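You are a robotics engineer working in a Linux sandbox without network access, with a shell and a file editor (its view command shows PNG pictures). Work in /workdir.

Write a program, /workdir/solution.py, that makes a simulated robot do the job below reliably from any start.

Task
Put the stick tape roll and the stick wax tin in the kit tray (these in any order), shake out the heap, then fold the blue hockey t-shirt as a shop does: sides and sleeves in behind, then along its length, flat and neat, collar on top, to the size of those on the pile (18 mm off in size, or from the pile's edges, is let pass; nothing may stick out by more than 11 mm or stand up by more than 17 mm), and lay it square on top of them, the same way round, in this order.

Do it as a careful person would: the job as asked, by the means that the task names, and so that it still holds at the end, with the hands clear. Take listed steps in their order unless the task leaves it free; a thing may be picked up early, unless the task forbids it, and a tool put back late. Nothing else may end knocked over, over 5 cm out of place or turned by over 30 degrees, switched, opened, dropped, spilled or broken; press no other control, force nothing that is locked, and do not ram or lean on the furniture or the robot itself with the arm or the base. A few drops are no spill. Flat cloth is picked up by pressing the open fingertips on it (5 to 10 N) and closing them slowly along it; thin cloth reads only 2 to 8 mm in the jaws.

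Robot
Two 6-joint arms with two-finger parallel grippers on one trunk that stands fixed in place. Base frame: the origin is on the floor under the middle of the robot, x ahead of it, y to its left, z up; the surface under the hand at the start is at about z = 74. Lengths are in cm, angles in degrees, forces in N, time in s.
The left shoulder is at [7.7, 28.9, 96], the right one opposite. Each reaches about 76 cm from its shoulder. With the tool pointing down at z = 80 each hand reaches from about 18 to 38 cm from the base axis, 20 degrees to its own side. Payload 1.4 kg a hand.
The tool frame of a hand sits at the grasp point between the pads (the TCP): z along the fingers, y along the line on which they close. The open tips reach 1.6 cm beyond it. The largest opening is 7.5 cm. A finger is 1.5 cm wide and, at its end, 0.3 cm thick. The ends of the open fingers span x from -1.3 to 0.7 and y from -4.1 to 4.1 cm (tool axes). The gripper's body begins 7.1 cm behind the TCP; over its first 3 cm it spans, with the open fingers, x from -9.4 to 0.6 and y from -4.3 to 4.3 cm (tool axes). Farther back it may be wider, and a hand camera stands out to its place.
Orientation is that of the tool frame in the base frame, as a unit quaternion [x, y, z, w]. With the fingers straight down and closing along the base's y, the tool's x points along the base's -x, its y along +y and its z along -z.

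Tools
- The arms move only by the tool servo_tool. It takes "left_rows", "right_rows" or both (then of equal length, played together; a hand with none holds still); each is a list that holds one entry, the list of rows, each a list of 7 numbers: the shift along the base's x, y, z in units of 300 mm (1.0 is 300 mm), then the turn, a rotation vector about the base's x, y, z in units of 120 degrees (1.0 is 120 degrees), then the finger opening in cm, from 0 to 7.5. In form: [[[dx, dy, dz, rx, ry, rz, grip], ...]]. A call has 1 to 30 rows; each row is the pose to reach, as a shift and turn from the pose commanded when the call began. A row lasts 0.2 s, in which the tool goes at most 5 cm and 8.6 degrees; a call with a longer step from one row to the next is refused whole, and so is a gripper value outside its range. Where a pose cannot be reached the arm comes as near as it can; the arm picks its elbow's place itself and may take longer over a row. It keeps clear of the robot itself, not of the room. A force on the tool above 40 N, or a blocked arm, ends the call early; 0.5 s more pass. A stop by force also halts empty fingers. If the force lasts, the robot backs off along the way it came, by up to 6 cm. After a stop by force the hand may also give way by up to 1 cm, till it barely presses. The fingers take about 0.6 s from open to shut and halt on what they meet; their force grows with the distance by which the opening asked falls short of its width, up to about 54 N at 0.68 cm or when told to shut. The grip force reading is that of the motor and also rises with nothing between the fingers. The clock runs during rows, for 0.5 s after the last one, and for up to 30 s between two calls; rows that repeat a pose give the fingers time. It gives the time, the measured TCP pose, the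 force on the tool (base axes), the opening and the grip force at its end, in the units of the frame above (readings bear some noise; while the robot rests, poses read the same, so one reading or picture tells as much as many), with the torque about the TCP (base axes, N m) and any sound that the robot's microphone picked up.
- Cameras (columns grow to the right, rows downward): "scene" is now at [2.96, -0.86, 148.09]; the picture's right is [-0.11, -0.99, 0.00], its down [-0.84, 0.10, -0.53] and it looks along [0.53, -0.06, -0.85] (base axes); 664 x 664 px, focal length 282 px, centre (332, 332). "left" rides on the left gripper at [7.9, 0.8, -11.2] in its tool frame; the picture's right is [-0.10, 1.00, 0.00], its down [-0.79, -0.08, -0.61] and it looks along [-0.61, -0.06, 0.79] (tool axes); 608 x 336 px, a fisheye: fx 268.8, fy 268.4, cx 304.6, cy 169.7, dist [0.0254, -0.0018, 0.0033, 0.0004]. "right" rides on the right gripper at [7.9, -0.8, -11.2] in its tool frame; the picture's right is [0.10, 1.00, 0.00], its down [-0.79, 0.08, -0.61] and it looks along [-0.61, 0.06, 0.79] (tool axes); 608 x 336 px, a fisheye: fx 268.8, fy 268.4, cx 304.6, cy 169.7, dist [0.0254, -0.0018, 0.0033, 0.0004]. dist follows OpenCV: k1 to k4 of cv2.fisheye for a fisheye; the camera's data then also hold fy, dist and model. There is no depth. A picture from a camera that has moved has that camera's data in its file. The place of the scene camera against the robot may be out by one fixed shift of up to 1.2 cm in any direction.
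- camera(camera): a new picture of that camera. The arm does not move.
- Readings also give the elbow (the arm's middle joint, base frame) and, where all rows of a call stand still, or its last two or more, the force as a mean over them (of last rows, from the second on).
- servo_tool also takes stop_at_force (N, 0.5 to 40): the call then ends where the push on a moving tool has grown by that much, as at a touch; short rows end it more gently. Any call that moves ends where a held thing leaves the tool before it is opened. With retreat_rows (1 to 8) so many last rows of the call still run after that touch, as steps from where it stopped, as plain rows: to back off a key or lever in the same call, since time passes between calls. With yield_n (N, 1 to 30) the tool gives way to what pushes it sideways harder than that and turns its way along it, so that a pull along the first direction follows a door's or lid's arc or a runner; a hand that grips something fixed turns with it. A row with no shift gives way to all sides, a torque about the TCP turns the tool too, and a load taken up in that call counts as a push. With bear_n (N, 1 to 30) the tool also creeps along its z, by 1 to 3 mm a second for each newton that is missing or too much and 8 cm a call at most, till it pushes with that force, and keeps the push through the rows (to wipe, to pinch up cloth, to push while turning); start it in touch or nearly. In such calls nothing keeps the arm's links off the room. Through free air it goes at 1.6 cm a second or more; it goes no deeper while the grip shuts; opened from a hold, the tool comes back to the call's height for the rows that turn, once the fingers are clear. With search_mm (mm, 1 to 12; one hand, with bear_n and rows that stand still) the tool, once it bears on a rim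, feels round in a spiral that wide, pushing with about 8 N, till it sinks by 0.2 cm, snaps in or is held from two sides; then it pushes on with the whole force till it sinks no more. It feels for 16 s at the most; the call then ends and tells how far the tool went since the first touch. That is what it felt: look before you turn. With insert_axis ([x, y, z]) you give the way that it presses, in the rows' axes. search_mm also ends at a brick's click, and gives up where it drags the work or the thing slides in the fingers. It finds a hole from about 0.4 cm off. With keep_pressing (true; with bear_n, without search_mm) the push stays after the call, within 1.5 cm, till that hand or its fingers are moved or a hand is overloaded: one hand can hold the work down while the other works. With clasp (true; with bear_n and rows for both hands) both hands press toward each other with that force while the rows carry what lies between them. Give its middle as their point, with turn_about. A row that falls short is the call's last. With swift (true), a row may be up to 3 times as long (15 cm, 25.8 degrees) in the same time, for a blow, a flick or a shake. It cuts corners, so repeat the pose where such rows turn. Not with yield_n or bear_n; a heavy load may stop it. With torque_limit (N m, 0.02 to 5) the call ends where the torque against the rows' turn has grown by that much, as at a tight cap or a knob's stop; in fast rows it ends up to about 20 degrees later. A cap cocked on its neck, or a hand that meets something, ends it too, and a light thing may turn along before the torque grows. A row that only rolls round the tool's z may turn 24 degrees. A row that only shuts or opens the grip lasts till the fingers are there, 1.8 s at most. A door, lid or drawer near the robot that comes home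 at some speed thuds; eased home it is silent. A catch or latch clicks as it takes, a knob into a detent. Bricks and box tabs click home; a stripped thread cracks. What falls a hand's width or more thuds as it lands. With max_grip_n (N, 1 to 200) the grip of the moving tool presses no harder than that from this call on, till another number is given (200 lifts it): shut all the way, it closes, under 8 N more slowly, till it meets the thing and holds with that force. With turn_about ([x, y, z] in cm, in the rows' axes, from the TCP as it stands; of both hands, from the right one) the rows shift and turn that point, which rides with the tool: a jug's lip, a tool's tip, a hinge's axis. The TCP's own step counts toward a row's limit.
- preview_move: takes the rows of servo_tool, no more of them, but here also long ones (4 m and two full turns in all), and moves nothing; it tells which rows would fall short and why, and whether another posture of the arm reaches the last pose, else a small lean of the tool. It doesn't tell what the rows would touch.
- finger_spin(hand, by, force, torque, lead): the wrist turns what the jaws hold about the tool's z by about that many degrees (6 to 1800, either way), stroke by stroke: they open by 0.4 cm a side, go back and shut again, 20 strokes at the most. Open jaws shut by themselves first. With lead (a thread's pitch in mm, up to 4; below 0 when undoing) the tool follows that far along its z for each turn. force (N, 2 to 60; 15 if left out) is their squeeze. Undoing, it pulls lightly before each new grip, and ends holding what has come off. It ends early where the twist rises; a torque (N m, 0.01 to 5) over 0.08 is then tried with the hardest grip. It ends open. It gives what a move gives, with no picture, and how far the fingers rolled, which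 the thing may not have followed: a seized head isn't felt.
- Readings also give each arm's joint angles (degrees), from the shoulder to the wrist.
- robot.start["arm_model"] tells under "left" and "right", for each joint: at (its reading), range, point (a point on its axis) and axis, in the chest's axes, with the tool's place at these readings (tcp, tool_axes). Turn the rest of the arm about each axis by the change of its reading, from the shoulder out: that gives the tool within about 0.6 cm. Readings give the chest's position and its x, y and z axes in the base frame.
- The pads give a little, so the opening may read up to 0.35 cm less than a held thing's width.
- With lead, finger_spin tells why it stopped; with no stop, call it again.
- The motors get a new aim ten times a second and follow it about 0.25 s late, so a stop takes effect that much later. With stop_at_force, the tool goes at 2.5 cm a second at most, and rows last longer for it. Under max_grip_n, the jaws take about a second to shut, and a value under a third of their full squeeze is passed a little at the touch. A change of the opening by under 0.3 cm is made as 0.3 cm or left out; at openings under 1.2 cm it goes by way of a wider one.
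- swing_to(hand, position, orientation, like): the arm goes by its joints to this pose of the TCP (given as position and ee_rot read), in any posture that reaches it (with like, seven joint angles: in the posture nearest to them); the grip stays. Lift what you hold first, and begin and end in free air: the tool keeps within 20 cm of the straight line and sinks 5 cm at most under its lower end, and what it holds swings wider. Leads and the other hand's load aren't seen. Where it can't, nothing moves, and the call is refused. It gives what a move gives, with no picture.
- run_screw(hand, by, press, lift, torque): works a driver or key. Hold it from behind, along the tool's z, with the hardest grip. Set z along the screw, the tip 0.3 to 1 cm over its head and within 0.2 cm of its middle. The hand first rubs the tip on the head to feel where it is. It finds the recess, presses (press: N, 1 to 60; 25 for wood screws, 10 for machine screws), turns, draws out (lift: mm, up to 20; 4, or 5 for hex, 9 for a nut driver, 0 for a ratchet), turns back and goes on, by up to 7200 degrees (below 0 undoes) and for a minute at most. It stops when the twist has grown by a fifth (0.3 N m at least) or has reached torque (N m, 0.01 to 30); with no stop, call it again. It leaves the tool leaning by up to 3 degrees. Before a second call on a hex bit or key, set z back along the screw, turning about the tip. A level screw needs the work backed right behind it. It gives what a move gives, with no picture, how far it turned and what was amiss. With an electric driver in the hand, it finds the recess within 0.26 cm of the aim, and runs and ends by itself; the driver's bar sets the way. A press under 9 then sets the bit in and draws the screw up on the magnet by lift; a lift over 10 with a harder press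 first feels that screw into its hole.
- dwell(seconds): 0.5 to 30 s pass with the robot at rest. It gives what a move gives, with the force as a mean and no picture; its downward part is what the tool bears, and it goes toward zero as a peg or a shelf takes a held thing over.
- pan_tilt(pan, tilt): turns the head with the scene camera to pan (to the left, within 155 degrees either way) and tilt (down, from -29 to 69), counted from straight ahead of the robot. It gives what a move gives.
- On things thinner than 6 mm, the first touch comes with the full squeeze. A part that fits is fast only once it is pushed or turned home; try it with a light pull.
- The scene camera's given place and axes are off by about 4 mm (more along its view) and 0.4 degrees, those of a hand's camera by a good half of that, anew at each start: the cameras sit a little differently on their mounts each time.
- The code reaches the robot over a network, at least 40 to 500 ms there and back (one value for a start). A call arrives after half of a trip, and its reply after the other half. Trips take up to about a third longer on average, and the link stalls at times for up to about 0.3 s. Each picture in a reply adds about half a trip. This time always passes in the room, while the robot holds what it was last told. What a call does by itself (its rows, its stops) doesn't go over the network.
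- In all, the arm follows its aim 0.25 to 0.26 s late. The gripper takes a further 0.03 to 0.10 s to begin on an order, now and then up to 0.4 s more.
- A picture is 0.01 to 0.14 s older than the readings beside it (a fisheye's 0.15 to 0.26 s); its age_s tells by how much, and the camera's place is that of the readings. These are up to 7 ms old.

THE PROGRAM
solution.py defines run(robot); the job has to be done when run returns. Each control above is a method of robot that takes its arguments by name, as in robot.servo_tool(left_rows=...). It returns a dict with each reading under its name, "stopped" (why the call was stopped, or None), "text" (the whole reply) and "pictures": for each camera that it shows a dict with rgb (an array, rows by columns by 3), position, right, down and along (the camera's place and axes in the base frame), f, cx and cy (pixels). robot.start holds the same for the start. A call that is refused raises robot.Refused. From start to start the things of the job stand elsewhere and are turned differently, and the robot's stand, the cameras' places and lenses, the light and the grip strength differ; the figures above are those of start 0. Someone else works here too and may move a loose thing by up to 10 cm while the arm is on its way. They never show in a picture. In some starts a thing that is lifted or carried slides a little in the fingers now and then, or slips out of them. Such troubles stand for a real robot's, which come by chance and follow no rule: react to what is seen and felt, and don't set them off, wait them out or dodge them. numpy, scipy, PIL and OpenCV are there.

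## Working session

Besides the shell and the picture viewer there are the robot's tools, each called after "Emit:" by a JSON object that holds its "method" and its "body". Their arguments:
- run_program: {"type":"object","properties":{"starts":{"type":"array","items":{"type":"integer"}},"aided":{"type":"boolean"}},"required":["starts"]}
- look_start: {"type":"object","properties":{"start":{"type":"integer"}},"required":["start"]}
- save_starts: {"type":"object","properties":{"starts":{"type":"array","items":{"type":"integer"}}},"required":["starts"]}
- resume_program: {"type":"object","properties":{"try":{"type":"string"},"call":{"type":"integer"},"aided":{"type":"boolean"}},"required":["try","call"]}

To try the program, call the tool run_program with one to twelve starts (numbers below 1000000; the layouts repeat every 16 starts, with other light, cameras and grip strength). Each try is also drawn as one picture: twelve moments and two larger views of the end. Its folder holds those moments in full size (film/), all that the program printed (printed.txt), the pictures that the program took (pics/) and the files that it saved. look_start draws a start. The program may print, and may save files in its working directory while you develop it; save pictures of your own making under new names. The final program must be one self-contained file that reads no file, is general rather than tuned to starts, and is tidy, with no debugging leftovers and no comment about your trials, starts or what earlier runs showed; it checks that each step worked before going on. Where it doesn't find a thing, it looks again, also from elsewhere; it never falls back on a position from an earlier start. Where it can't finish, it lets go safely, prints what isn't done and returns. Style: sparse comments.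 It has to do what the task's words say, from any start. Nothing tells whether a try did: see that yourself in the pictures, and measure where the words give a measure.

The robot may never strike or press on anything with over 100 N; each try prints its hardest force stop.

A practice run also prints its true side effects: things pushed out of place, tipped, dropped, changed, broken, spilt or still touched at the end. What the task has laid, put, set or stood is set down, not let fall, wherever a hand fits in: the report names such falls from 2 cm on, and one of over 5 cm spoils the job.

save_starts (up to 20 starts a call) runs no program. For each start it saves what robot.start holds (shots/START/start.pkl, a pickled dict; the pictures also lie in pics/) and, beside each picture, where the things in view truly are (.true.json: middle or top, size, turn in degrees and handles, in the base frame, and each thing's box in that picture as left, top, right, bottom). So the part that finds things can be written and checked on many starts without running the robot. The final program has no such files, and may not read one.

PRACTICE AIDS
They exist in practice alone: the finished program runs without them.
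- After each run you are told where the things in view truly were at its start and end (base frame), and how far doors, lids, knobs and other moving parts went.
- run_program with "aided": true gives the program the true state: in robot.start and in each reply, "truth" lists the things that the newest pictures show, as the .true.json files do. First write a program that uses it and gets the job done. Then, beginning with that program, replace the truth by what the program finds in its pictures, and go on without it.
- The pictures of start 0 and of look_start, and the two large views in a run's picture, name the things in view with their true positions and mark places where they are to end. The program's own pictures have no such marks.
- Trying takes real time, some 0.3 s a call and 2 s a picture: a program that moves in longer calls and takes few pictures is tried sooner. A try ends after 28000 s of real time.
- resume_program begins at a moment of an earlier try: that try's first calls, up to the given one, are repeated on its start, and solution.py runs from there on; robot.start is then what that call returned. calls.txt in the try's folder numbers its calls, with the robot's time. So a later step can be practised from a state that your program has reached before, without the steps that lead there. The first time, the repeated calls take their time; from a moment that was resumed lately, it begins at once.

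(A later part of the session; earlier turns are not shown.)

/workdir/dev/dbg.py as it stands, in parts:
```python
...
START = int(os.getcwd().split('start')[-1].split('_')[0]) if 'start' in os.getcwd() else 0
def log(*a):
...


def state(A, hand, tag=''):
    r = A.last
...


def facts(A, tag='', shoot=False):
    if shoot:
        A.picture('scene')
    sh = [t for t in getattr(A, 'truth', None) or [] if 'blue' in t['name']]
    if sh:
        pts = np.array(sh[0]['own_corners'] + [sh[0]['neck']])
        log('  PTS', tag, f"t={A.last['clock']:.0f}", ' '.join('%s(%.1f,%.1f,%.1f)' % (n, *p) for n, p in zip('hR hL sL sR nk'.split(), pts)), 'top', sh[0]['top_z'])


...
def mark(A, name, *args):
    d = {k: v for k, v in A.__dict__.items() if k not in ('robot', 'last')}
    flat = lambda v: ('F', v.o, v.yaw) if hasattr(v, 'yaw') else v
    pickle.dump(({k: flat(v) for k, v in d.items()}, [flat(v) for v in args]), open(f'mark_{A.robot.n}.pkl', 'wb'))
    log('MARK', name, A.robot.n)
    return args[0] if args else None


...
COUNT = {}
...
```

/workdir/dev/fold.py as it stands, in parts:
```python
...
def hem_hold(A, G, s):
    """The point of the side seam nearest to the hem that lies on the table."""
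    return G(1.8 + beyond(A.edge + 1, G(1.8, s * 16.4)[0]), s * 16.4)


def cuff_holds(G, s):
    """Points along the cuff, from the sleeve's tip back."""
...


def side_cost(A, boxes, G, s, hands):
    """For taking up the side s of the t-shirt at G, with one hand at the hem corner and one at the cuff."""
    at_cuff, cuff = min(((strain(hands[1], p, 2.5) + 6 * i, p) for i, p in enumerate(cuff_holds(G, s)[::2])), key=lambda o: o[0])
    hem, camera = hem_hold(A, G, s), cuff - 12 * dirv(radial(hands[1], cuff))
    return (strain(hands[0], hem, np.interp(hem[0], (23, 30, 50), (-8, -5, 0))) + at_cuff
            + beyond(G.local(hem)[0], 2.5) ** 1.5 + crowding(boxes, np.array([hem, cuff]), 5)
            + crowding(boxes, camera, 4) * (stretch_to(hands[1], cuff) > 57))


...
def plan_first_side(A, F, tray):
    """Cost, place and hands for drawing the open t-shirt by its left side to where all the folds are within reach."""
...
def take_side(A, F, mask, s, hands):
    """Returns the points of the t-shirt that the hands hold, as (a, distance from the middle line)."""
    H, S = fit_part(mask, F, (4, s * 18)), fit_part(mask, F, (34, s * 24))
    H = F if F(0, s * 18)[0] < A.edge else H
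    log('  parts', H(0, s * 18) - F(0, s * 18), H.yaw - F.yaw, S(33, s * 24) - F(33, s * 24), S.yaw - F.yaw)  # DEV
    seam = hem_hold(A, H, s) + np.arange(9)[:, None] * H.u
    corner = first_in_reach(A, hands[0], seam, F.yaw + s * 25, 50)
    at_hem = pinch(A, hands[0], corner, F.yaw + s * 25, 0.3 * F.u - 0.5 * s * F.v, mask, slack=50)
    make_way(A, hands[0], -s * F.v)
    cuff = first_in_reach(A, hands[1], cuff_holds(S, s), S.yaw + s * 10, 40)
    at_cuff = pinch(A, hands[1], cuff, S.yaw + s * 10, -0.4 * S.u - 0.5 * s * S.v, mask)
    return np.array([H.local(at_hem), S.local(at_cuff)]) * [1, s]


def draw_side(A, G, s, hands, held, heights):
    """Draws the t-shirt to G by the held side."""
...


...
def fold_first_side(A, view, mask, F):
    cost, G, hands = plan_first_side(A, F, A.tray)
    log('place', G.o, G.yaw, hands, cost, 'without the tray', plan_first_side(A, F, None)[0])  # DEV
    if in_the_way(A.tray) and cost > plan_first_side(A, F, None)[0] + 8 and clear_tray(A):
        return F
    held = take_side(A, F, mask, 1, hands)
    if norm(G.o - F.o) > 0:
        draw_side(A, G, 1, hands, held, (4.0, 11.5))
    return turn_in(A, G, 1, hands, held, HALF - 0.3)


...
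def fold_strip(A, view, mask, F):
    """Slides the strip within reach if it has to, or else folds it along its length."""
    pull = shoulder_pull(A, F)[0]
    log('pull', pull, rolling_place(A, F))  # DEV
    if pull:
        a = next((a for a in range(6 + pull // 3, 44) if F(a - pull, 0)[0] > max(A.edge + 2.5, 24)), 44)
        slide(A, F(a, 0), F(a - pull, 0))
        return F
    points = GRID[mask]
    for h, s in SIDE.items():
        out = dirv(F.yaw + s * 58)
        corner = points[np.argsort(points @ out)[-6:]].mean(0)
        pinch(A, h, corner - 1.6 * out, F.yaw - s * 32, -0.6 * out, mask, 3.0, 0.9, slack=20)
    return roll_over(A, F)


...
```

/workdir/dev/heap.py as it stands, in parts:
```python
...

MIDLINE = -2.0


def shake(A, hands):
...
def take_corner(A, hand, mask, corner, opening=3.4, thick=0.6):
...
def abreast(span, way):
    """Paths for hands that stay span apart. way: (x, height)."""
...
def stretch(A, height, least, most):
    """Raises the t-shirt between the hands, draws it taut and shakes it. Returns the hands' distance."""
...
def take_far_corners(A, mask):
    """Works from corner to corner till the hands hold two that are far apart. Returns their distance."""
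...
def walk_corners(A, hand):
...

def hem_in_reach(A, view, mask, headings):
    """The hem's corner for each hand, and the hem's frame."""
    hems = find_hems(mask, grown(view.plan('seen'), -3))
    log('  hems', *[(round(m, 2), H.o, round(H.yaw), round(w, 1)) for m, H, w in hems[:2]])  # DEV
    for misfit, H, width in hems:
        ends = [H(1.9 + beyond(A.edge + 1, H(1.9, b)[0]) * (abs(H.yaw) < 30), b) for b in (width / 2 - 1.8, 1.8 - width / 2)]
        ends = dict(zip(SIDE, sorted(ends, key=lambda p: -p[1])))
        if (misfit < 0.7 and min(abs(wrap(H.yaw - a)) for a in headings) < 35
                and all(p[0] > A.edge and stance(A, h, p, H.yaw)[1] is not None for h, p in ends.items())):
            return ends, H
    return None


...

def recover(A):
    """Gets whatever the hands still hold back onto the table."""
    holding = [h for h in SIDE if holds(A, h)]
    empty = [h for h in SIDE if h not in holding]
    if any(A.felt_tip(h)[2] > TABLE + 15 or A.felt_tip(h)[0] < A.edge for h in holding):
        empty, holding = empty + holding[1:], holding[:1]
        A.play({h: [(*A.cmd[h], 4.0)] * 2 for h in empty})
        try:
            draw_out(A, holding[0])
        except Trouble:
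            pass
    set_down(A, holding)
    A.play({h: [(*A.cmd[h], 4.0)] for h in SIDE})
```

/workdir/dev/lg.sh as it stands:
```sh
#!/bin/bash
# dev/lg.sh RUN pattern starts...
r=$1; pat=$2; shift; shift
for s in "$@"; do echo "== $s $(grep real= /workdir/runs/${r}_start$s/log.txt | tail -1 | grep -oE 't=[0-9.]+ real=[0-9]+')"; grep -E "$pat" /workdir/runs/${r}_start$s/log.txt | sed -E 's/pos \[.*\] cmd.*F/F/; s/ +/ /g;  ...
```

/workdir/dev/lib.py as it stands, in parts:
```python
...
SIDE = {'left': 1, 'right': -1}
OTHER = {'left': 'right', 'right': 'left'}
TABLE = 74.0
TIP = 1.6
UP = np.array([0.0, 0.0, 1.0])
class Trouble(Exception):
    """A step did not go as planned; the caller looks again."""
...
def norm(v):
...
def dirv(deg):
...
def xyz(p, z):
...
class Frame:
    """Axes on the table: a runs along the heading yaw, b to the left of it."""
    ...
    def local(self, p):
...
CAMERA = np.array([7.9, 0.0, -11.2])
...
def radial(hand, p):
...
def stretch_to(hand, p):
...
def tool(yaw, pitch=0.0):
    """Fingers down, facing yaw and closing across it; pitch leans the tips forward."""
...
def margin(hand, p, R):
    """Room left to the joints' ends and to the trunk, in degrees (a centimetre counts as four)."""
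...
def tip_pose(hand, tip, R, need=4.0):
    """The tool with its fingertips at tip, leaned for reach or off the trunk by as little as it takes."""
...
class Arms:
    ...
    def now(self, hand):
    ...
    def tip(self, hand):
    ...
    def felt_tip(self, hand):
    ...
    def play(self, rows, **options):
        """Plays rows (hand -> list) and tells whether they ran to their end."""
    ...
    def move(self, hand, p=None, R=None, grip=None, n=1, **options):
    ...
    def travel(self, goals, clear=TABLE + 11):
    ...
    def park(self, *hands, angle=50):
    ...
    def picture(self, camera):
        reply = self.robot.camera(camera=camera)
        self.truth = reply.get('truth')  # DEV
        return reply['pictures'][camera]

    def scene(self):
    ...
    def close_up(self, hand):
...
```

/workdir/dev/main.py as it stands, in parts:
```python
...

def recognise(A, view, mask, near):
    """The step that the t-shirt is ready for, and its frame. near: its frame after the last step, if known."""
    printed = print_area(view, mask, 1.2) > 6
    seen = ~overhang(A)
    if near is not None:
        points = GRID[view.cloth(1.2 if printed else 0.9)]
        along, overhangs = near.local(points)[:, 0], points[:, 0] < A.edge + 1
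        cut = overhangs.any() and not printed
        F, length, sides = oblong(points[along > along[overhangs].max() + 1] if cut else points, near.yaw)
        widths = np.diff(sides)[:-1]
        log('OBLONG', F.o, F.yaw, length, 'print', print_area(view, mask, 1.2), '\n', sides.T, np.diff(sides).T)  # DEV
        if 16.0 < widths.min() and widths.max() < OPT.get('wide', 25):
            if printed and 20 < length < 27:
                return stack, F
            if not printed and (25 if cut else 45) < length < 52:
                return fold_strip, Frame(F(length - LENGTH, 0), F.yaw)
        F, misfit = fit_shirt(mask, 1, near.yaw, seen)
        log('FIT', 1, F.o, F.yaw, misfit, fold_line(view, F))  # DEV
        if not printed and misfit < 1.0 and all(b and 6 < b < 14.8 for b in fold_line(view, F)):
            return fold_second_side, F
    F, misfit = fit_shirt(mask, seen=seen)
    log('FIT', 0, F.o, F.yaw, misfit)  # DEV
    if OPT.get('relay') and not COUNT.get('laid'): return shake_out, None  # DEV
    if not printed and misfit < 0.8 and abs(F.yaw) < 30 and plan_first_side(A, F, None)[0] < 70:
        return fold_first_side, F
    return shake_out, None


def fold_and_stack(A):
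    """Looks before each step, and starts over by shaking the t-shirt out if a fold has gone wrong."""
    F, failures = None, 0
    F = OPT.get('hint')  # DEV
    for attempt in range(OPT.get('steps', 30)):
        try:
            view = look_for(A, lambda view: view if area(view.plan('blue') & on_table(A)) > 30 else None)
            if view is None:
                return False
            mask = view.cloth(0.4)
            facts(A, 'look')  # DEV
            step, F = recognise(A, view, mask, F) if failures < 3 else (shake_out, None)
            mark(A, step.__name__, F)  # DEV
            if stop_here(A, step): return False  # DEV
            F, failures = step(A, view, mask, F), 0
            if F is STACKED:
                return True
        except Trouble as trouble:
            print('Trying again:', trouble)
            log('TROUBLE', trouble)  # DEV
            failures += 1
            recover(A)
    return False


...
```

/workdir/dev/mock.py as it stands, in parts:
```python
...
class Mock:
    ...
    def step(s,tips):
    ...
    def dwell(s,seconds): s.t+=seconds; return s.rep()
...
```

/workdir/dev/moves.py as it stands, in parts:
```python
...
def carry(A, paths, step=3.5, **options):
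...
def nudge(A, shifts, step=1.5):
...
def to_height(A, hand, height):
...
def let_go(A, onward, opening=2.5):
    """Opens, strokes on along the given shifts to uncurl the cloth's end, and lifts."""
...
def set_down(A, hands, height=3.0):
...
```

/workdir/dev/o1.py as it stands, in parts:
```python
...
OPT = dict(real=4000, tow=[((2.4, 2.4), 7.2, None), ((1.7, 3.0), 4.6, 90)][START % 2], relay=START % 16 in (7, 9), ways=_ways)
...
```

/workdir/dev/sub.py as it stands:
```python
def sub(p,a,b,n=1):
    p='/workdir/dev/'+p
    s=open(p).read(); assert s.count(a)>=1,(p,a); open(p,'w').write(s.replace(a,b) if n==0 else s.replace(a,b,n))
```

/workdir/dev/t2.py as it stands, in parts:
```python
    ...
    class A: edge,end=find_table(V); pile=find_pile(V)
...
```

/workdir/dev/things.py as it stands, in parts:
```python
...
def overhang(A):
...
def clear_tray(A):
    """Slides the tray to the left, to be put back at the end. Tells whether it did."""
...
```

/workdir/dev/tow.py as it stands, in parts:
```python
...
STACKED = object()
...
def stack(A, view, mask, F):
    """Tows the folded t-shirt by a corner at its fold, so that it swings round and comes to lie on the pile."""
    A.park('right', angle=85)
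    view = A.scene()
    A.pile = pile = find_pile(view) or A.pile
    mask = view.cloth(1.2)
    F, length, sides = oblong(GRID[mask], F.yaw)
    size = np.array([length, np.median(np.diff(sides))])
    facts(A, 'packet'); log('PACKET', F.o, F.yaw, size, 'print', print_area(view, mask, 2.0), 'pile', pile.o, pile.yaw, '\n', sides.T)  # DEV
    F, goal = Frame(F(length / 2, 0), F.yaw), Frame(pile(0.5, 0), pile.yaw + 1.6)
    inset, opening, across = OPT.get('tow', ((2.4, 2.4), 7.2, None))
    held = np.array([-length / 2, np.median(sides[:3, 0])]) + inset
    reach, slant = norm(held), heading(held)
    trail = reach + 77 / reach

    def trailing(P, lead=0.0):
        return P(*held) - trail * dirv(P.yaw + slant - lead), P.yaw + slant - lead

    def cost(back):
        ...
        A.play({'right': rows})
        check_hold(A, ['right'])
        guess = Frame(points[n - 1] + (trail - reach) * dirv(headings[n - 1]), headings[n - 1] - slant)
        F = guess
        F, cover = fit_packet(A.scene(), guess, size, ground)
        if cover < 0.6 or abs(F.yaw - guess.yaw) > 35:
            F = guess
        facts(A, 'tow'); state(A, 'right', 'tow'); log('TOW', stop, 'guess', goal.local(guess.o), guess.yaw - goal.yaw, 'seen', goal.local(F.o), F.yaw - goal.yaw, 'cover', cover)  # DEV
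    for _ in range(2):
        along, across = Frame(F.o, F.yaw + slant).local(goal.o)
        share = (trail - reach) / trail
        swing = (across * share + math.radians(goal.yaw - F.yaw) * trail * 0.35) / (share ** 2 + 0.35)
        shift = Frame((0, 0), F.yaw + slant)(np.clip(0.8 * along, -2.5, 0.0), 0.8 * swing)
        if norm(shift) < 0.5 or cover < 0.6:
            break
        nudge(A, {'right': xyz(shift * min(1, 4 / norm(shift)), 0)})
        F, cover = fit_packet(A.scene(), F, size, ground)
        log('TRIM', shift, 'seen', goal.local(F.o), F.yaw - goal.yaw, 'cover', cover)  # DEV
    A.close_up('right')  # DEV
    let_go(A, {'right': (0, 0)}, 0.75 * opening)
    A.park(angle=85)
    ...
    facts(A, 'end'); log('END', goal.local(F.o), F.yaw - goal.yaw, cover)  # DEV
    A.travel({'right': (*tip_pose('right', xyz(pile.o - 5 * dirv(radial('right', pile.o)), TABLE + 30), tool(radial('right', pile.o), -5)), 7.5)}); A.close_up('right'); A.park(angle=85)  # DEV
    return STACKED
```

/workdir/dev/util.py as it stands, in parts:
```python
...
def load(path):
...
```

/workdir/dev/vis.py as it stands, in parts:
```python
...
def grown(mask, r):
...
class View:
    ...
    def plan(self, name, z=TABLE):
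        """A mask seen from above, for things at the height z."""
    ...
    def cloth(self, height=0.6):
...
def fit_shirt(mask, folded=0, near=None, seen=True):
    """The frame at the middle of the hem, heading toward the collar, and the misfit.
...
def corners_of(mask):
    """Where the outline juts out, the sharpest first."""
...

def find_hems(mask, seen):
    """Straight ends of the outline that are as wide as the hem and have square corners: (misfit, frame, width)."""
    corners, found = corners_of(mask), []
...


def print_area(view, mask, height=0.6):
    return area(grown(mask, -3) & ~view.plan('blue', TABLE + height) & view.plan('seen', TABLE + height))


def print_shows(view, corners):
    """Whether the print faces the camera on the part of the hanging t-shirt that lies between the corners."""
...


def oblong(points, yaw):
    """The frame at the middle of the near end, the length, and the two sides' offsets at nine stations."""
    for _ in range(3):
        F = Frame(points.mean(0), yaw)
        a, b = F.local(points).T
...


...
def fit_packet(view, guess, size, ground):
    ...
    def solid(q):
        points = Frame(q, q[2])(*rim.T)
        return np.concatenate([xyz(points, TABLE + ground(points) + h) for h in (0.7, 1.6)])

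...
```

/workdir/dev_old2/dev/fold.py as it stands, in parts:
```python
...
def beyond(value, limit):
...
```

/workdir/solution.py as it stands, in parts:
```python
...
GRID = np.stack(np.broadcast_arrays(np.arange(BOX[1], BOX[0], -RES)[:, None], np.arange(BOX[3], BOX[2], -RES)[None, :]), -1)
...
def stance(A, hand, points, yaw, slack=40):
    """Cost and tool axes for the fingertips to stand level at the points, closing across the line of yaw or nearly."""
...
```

View /workdir/v/b.png

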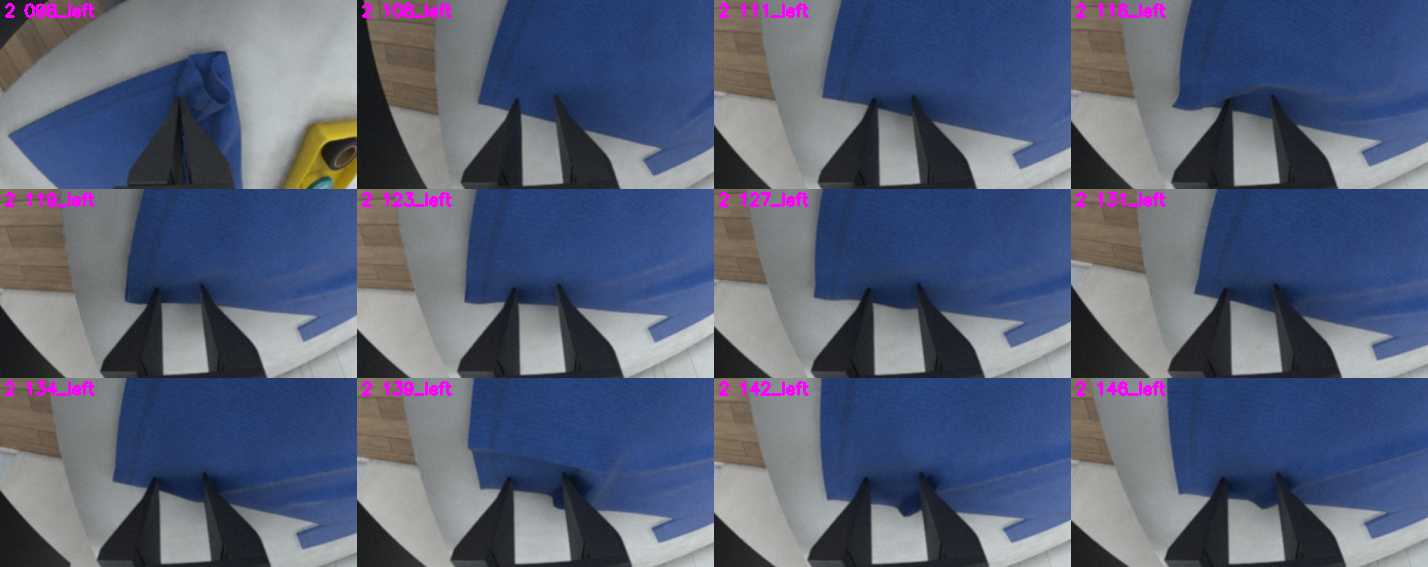

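```bash
cd /workdir/dev; cat > /tmp/e.py <<'EOF'
from sub import sub
sub('fold.py','return G(1.8 + beyond(A.edge + 1, G(1.8, s * 16.4)[0]), s * 16.4)','return G(1.8 + beyond(A.edge + 0.8, G(1.8, s * 16.1)[0]), s * 16.1)')
sub('fold.py','+ beyond(G.local(hem)[0], 2.5) ** 1.5','+ 3 * beyond(G.local(hem)[0], 2.3) ** 1.5')
sub('fold.py','0.3 * F.u - 0.5 * s * F.v, mask, slack=50)','0.2 * F.u - 0.8 * s * F.v, mask, slack=50)')
sub('fold.py','''    held = take_side(A, F, mask, 1, hands)
    if norm(G.o - F.o) > 0:
''','''    too_far = stretch_to(hands[1], cuff_holds(F, 1)[0]) > 66 and norm(G.o - F.o) > 5
    if too_far and clear_tray(A):
        return F
    held = take_side(A, F, mask, 1, hands)
    if too_far:
        G = Frame((max(A.edge, 24), -6), 0)
        draw_side(A, G, 1, hands, held, (2.0, 2.5))
        let_go(A, {h: 2.5 * G.v for h in SIDE})
        return G
    if norm(G.o - F.o) > 0:
''')
s=open('heap.py').read()
a=s.index('def hem_in_reach'); b=s.index('def recover')
s=s[:a]+'''def take_apex(A, mask, hand):
    """The hand lets go of its corner and takes the one that lies farthest off."""
    def apex(mask):
        middle = (A.felt_tip('left') + A.felt_tip('right'))[1] / 2
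        return max(corners_of(mask), key=lambda p: p[0] - 0.3 * abs(p[1] - middle))

    p = apex(mask)
    shift = next((d for d in range(0, 22, 2) if stretch_to(hand, p + [-0.25 * d, SIDE[hand] * d]) < 62), 22)
    log('  apex', p, hand, 'shift', shift)  # DEV
    if shift:
        nudge(A, {h: np.array([max(-0.25 * shift, 23 - A.tip(h)[0]), SIDE[hand] * shift, 0]) for h in SIDE}, 3.0)
        mask = A.scene().cloth()
        p = apex(mask)
        facts(A, 'shifted'); log('  apex', p)  # DEV
    set_down(A, [hand])
    take_corner(A, hand, mask, p, 3.0, 0.4)


def hang_by_the_sleeves(A, span):
    """Laid down by a sleeve and the opposite hem corner, the t-shirt shows its other sleeve, and which side is up.

    Returns the hands' distance once they hold both sleeves, with the print facing away from the robot."""
    x = max(A.edge + 1.5, 27)
    for _ in range(6):
        carry(A, abreast(span - 2, [(72, 42), (70, 34), (x + 6, 8), (x, 3.5)]), 4.0)
        view = A.scene()
        mask = view.cloth()
        diagonal, printed = span > DIAGONAL, print_area(view, mask) > 8
        facts(A, 'across'); log('ACROSS', span, 'print', print_area(view, mask))  # DEV
        apex = max(corners_of(mask), key=lambda p: p[0])
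        near = min(SIDE, key=lambda h: norm(A.felt_tip(h)[:2] - apex))
        hand = OTHER[near] if diagonal and printed else near
        take_apex(A, mask, hand)
        if diagonal and not printed:
            span = stretch(A, 44, 44, 62)
            if span > DIAGONAL:
                continue
            if span > 48:
                return span
        A.move(OTHER[hand], grip=4.0, n=3)
        span = walk_corners(A, hand)
    raise Trouble('the sleeves do not come out')


def lay_by_the_sleeves(A, span):
    """Hangs the body over the table's edge, lays the shoulders out, and draws the t-shirt onto the table on its print."""
    x = max(A.edge - 3.5, 22)
    for attempt in range(OPT.get('lays', 2)):
        if attempt:
            stretch(A, 44, 44, 62)
        slack, up, back, low = OPT['ways'][attempt % len(OPT['ways'])]
        goal = max(A.edge - 1.0, 24) + 37.5
        carry(A, abreast(span - slack, [(x + 2, 44), (x, 38), (x + 1, 27), (x + 12, 19), (x + 23, up)]), 4.0)
        facts(A, 'yoke', True)  # DEV
        carry(A, abreast(span - slack, [(x + 23 - 0.6 * back, 0.45 * up), (x + 23 - back, low)]), 2.5)
        facts(A, 'yoke2', True)  # DEV
        carry(A, abreast(span - slack, [(goal, low)]), 2.5)
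        view = A.scene()
        mask = view.cloth(0.4)
        F, misfit = fit_shirt(mask, 0, 0, grown(view.plan('seen'), -3) & ~overhang(A))
        COUNT['laid'] = 1; facts(A, 'laid'); log('LAID', F.o, F.yaw, 'misfit', misfit, 'print', print_area(view, mask), 'tips', A.felt_tip('left'), A.felt_tip('right'))  # DEV
        if attempt + 1 < OPT.get('least', 0): continue  # DEV
        if misfit < OPT.get('limit', 0.8) and print_area(view, mask) < 6:
            nudge(A, {h: np.array([np.clip(goal - 37.5 - F.o[0], 0, 4), 0, 0]) + to_height(A, h, 1.5) for h in SIDE})
            let_go(A, {h: (0.7, 2.2 * s) for h, s in SIDE.items()})
            return True
    return False


def shake_out(A, view, mask, _):
    if clear_tray(A):
        return None
    if OPT.get('relay') and not COUNT.get('laid'):  # DEV
        F = fit_shirt(mask)[0]  # DEV
        for h, s in SIDE.items(): take_corner(A, h, mask, F(38.3, s * 27), 3.0, 0.4)  # DEV
        A.edge += OPT.get('more', 0)  # DEV
        if lay_by_the_sleeves(A, stretch(A, 44, 44, 62)): return None  # DEV
        raise Trouble('no lay')  # DEV
    span = take_far_corners(A, mask)
    for _ in range(2):
        if lay_by_the_sleeves(A, hang_by_the_sleeves(A, span)):
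            return None
        A.move('right', grip=4.0, n=3)
        span = walk_corners(A, 'left')
    raise Trouble('the t-shirt does not lie open')


'''+s[b:]
s=s.replace('MIDLINE = -2.0\n','MIDLINE = -2.0\nDIAGONAL = 55.0\n')
open('heap.py','w').write(s)
s=open('vis.py').read()
a=s.index('def find_hems'); b=s.index('def print_area'); s=s[:a]+s[b:]
a=s.index('def print_shows'); b=s.index('def oblong'); s=s[:a]+s[b:]
s=s.replace('for h in (0.7, 1.6)])','for h in (0.7, 2.4)])')
open('vis.py','w').write(s)
sub('tow.py','Frame(pile(0.5, 0), pile.yaw + 1.6)','Frame(pile(0, 0), pile.yaw + 1.6)')
sub('tow.py',"OPT.get('tow', ((2.4, 2.4), 7.2, None))","OPT.get('tow', ((1.7, 3.0), 4.6, 90))")
sub('tow.py',"np.clip(0.8 * along, -2.5, 0.0)","np.clip(along, -2.5, 3.0)")
sub('tow.py',"    for _ in range(2):\n        along","    for _ in range(3):\n        along")
EOF
PYTHONPATH=. python3 /tmp/e.py; W=150 ./lg.sh 022 'PACKET|TOW|TRIM|END|back' 1 3 15 | grep -v '^ \['; python3 - <<'EOF'
import json
t=json.load(open('/workdir/shots/1/pics/000_scene.true.json'))
print([x['name'] for x in t['things']])
import glob
for f in sorted(glob.glob('/workdir/shots/*/pics/000_scene.true.json'))[:16]:
    for x in json.load(open(f))['things']:
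        if x['name'] not in ('stick tape roll','tray','stick wax tin','blue hockey t-shirt'): print(f.split('/')[3],x)
EOF
```

```text
== 1 t=354.9 real=3045
PACKET [49.4 -2.6] 189.53 [22.3 20.5] print 47.56 pile [ 46.1 -72.4] 26.05 
back 0 [0, 8, 20, 45, 83, 138, 208, 293, 394, 510]
TOW 32 guess [23. 22.6] 33.77 seen [22.3 22.8] 33.77 cover 0.88
TOW 15 guess [13. 8.5] 14.47 seen [13.3 7.9] 7.41 cover 0.9
TOW 7 guess [6.6 3.4] -0.63 seen [7.4 2.5] -3.13 cover 0.81
TOW 0 guess [ 0.4 -0.6] -3.5 seen [0.9 0.2] -9.44 cover 0.94
TRIM [ 1.4 -0.9] seen [ 0.9 -0.7] 0.06 cover 0.95
TRIM [-0.6 0.3] seen [ 0.9 -0.7] 0.56 cover 0.94
END [ 1.1 -0.8] 0.12 0.98
== 3 t=268.1 real=2265
PACKET [46. -4.1] 176.72 [22.1 21.1] print 25.19 pile [ 49.3 -68. ] 4.3 
back 0 [0, 7, 9, 21, 44, 79, 126, 186, 260, 347]
TOW 32 guess [16.7 26.8] 67.83 seen [20. 24.6] 63.64 cover 0.87
TOW 15 guess [12.7 8.9] 21.56 seen [12.3 8.5] 14.06 cover 0.77
TOW 7 guess [6.5 3.2] 6.36 seen [6.5 3.2] 6.36 cover 0.5
TOW 0 guess [ 0.4 -0.6] -3.5 seen [2.6 0.3] -4.0 cover 0.88
END [2. 0.4] -4.13 0.95
== 15 t=351.6 real=3308
PACKET [45.3 6. ] 195.63 [22.8 22.5] print 57.31 pile [ 36.5 -80.7] 11.03 
back 0 [0, 15, 35, 68, 114, 173, 248, 340, 446, 567]
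TOW 32 guess [21.9 25.5] 40.63 seen [20.7 27.1] 55.13 cover 0.74
TOW 15 guess [12.3 8.8] 16.89 seen [9.8 8.6] 20.45 cover 0.69
TOW 7 guess [7. 3.3] 20.73 seen [7. 3.3] 20.73 cover 0.43
TOW 0 guess [ 0.5 -0.6] -3.5 seen [ 1.1 -0.7] -4.75 cover 0.73
END [ 2.4 -0.3] -4.25 0.82
['stick tape roll', 'tray', 'stick wax tin', 'blue hockey t-shirt']
0 {'name': 'kit tray', 'centre': [59.9, 3.8, 75.7], 'size': [13.0, 18.0, 3.5], 'yaw': -76.0, 'tilt': 0, 'foot_top_z': [74.0, 77.5], 'box': [274, 274, 327, 330]}
10 {'name': 'kit tray', 'centre': [49.9, 2.0, 75.7], 'size': [13.0, 18.0, 3.5], 'yaw': -95.0, 'tilt': 0, 'foot_top_z': [74.0, 77.5], 'box': [298, 287, 334, 339]}
12 {'name': 'kit tray', 'centre': [48.9, 12.5, 75.7], 'size': [13.0, 18.0, 3.5], 'yaw': -86.0, 'tilt': 0, 'foot_top_z': [74.0, 77.5], 'box': [237, 283, 288, 345]}
13 {'name': 'kit tray', 'centre': [66.7, 11.4, 75.7], 'size': [13.0, 18.0, 3.5], 'yaw': -62.0, 'tilt': 0, 'foot_top_z': [74.0, 77.5], 'box': [276, 278, 330, 328]}
14 {'name': 'kit tray', 'centre': [61.2, 6.8, 75.7], 'size': [13.0, 18.0, 3.5], 'yaw': -105.0, 'tilt': 0, 'foot_top_z': [74.0, 77.5], 'box': [230, 307, 272, 330]}
15 {'name': 'kit tray', 'centre': [44.8, 10.5, 75.7], 'size': [13.0, 18.0, 3.5], 'yaw': -86.0, 'tilt': 0, 'foot_top_z': [74.0, 77.5], 'box': [174, 309, 247, 388]}
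2 {'name': 'kit tray', 'centre': [46.3, 19.0, 75.7], 'size': [13.0, 18.0, 3.5], 'yaw': -109.0, 'tilt': 0, 'foot_top_z': [74.0, 77.5], 'box': [198, 282, 264, 348]}
3 {'name': 'kit tray', 'centre': [59.5, 16.4, 75.7], 'size': [13.0, 18.0, 3.5], 'yaw': -57.0, 'tilt': 0, 'foot_top_z': [74.0, 77.5], 'box': [207, 274, 256, 329]}
4 {'name': 'kit tray', 'centre': [53.6, 17.0, 75.7], 'size': [13.0, 18.0, 3.5], 'yaw': -104.0, 'tilt': 0, 'foot_top_z': [74.0, 77.5], 'box': [219, 243, 273, 299]}
7 {'name': 'kit tray', 'centre': [56.7, 25.1, 75.7], 'size': [13.0, 18.0, 3.5], 'yaw': -120.0, 'tilt': 0, 'foot_top_z': [74.0, 77.5], 'box': [202, 257, 263, 318]}
9 {'name': 'kit tray', 'centre': [59.4, 25.3, 75.7], 'size': [13.0, 18.0, 3.5], 'yaw': -113.0, 'tilt': 0, 'foot_top_z': [74.0, 77.5], 'box': [179, 252, 234, 316]}
```

```bash
cd /workdir/dev; cat > /tmp/e.py <<'EOF'
from sub import sub
sub('lib.py',"        self.truth = reply.get('truth')  # DEV\n","        self.truth, self.pic = reply.get('truth'), (camera, reply['pictures'][camera])  # DEV\n")
sub('dbg.py','''    sh = [t for t''','''    keep(A, tag)
    sh = [t for t''')
sub('dbg.py','''def facts(A''','''def keep(A, tag):
    import json
    from PIL import Image
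    if not hasattr(A, 'pic'): return
    os.makedirs('tags', exist_ok=True)
    name = f"tags/{int(A.last['clock']):04d}_{tag}_{A.pic[0]}"
    Image.fromarray(A.pic[1]['rgb']).save(name + '.png')
    json.dump({k: (v.tolist() if isinstance(v, np.ndarray) else v) for k, v in A.pic[1].items() if k != 'rgb'}, open(name + '.json', 'w'), default=str)


def side_view(A, centre, bearings, distance, height, tag):
    if not OPT.get('sides'): return
    for b in bearings:
        R = tool(b, 45); p = xyz(centre - distance * dirv(b), TABLE + height) - TIP * R[:, 2]
        if margin('right', p, R) > 3 and margin('right', p + 6 * UP, R) > 1 and (p + R @ CAMERA)[0] > 18:
            A.travel({'right': (p, R, 7.5)}, clear=TABLE + 13); A.last = A.robot.dwell(seconds=0.5); A.picture('right'); keep(A, tag)
            return True


def press_test(A, F):
    if not OPT.get('press'): return
    for a, b in OPT['press']:
        p = F(a, b); R = stance(A, 'right', p, F.yaw, 90)[1]
        if R is None: continue
        A.travel({'right': (xyz(p + A.offset['right'], TABLE + 9.5) - TIP * R[:, 2], R, 7.0)}, clear=TABLE + 12)
        A.move('right', A.cmd['right'][0] - 4.0 * UP, n=4, stop_at_force=10)
        A.play({'right': [A.now('right')] * 4}, bear_n=5); state(A, 'right', 'press')
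        A.move('right', A.cmd['right'][0] + 7.0 * UP, n=3)
        facts(A, 'pressed', True)


def facts(A''')
sub('dbg.py',"if k not in ('robot', 'last')}","if k not in ('robot', 'last', 'pic')}")
s=open('tow.py').read()
a=s.index("    A.travel({'right': (*tip_pose('right', xyz(pile.o - 5"); b=s.index("    return STACKED")
s=s[:a]+'''    r = radial('right', pile.o); side_view(A, pile.o, [r], 19, 4.0, 'pile'); side_view(A, pile.o, [r - 70, r - 60, r - 50, r - 40], 19, 4.0, 'pile2')  # DEV
    if OPT.get('press'): press_test(A, F); side_view(A, pile.o, [r], 19, 4.0, 'pile3'); A.park(angle=85); facts(A, 'end2', True)  # DEV
'''+s[b:]
s=s.replace("    A.park('right', angle=85)\n","    side_view(A, F(12, 0), [90, 80, 70, 60], 18, 1.5, 'packet')  # DEV\n    A.park('right', angle=85)\n")
s=s.replace("    A.close_up('right')  # DEV\n","    A.close_up('right'); keep(A, 'hold')  # DEV\n")
open('tow.py','w').write(s)
sub('fold.py',"    points = GRID[mask]\n","    side_view(A, F(34, 0), [90, 80, 70, 60], 18, 1.5, 'strip')  # DEV\n    points = GRID[mask]\n")
sub('main.py',"                return stack, F\n","                curled = print_area(view, mask, 1.2) < 54 and smooth_collar not in done[-2:-1]\n                return smooth_collar if curled else stack, F\n")
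sub('main.py',"def recognise(A, view, mask, near):","def recognise(A, view, mask, near, done):")
sub('main.py',"recognise(A, view, mask, F) if","recognise(A, view, mask, F, done) if")
sub('main.py',"    F, failures = None, 0\n","    F, failures, done = None, 0, []\n")
sub('main.py',"            F, failures = step(A","            done.append(step)\n            F, failures = step(A")
sub('main.py',"misfit < 0.8 and abs(F.yaw) < 30 and plan_first_side(A, F, None)[0] < 70","misfit < OPT.get('limit', 0.8) and abs(F.yaw) < 30 and plan_first_side(A, F, None)[0] < 90")
EOF
PYTHONPATH=. python3 /tmp/e.py; cat > o1.py <<'EOF'


_ways = [(2.0, 15, 10, 2.2), (3.5, 15, 10, 3.5), (2.0, 14, 7, 1.6)]
OPT = dict(real=3700, sides=True, press=[(-6, -4), (1, 0), (-7, 5)], low=[2.5, 2.1][START % 2], relay=START % 16 in (7, 9), ways=_ways)
if START % 16 == 7: OPT.update(lays=3, least=3, more=4.0, limit=1.0, sides=False)
if START % 16 == 9: OPT.update(lays=3, least=2, more=5.0, limit=1.0, ways=_ways[::-1], sides=False)
EOF
./mk.sh o1.py; cd ..; timeout 550 python3 dev/t2.py;  sed -i 's/OPT = dict(real=3700/OPT = dict(real=150/' solution.py; (timeout 400 python3 dev/mock.py 3 7 > /tmp/m1.txt 2>&1 &) ; timeout 400 python3 dev/mock.py 8 1 2>&1 | tail -40; cat /tmp/m1.txt | tail -40
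```

```text
0 29.0 [27.5 -2. ] | 45 [24.5  1.2] 7 left tip 59.7 | 45 [24.5  1.2] 7 left tip 59.7 2nd [25.7 -8.7] 1.8
1 24.0 [ 27.1 -28.6] | 62 [26.1 -1.8] -16 right tip 64.6 | 32 [22.1 -1. ] 0 right tip 64.6 2nd [22.1 -1. ] 2.1
2 19.25 [ 22.6 -17.7] | 39 [23.6 -3.2] 1 right tip 66.1 | 23 [21.6  0.5] 2 left tip 58.9 2nd [21.6  0.5] 1.7
3 23.75 [ 28.5 -22.8] | 57 [26. -4.] -7 right tip 68.5 | 43 [22. -1.] -1 right tip 68.5 2nd [22. -1.] 2.3
4 23.5 [ 25.9 -17. ] | 46 [22.9 -1. ] -4 right tip 69.2 | 28 [20.9 -0.2] 3 left tip 63.1 2nd [20.9 -0.2] 1.9
5 29.25 [27.8 -2. ] | 46 [24.2 -0.2] 9 left tip 59.9 | 46 [24.2 -0.2] 9 left tip 59.9 2nd [ 25.8 -10.1] 2.1
6 28.25 [26.8 -2. ] | 40 [24.2  3.5] 5 left tip 58.9 | 40 [24.2  3.5] 5 left tip 58.9 2nd [25.1 -6.5] 2.1
7 24.5 [ 26.8 -11.5] | 26 [21.3 -1.8] 5 left tip 62.2 | 27 [21.8 -1. ] 3 left tip 62.2 2nd [21.8 -1. ] 2.4
8 28.0 [26.5 -2. ] | 36 [23.5 -1. ] 10 left tip 58.7 | 36 [23.5 -1. ] 10 left tip 58.7 2nd [ 25.2 -10.8] 2.4
9 23.5 [ 25.9 -15. ] | 29 [20.9 -0.2] 3 left tip 63.4 | 29 [20.9 -0.2] 3 left tip 63.4 2nd [20.9 -0.2] 2.3
10 23.25 [24.5 -2. ] | 20 [21.5  0.5] 0 left tip 56.7 | 20 [21.5  0.5] 0 left tip 56.7 2nd [21.5  0.5] 1.8
11 23.5 [ 25.3 -21.3] | 40 [23.3 -0.2] -6 right tip 66.4 | 37 [22.8  6.5] -1 left tip 63.7 2nd [22.6 -3.5] 1.9
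12 23.0 [ 25.9 -16.7] | 89 [26.9 -5.5] -7 right tip 69.3 | 27 [20.9  1.2] 0 left tip 62.8 2nd [20.9  1.2] 2.1
13 27.75 [26.2 -2. ] | 35 [23.8  0.5] 8 left tip 58.4 | 35 [23.8  0.5] 8 left tip 58.4 2nd [25.1 -9.4] 1.9
14 28.25 [26.8 -2. ] | 40 [24.2  3.5] 5 left tip 58.9 | 40 [24.2  3.5] 5 left tip 58.9 2nd [25.1 -6.5] 2.2
15 19.0 [ 18.9 -32.1] | 63 [19.9  8. ] 4 left tip 64.2 | 34 [22.4 -1. ] 0 right tip 56.0 2nd [22.4 -1. ] 1.7
Trying again: no corner has come out
Trying again: the sleeves do not come out
start 8 time 1016 real 153
  t=95 left row 7/8 margin -1.7 p [25.6  0.1 75.9] q [-50.  44.  97.  43.  86. -45.] dq 4
start 1 time 258 real 29
```

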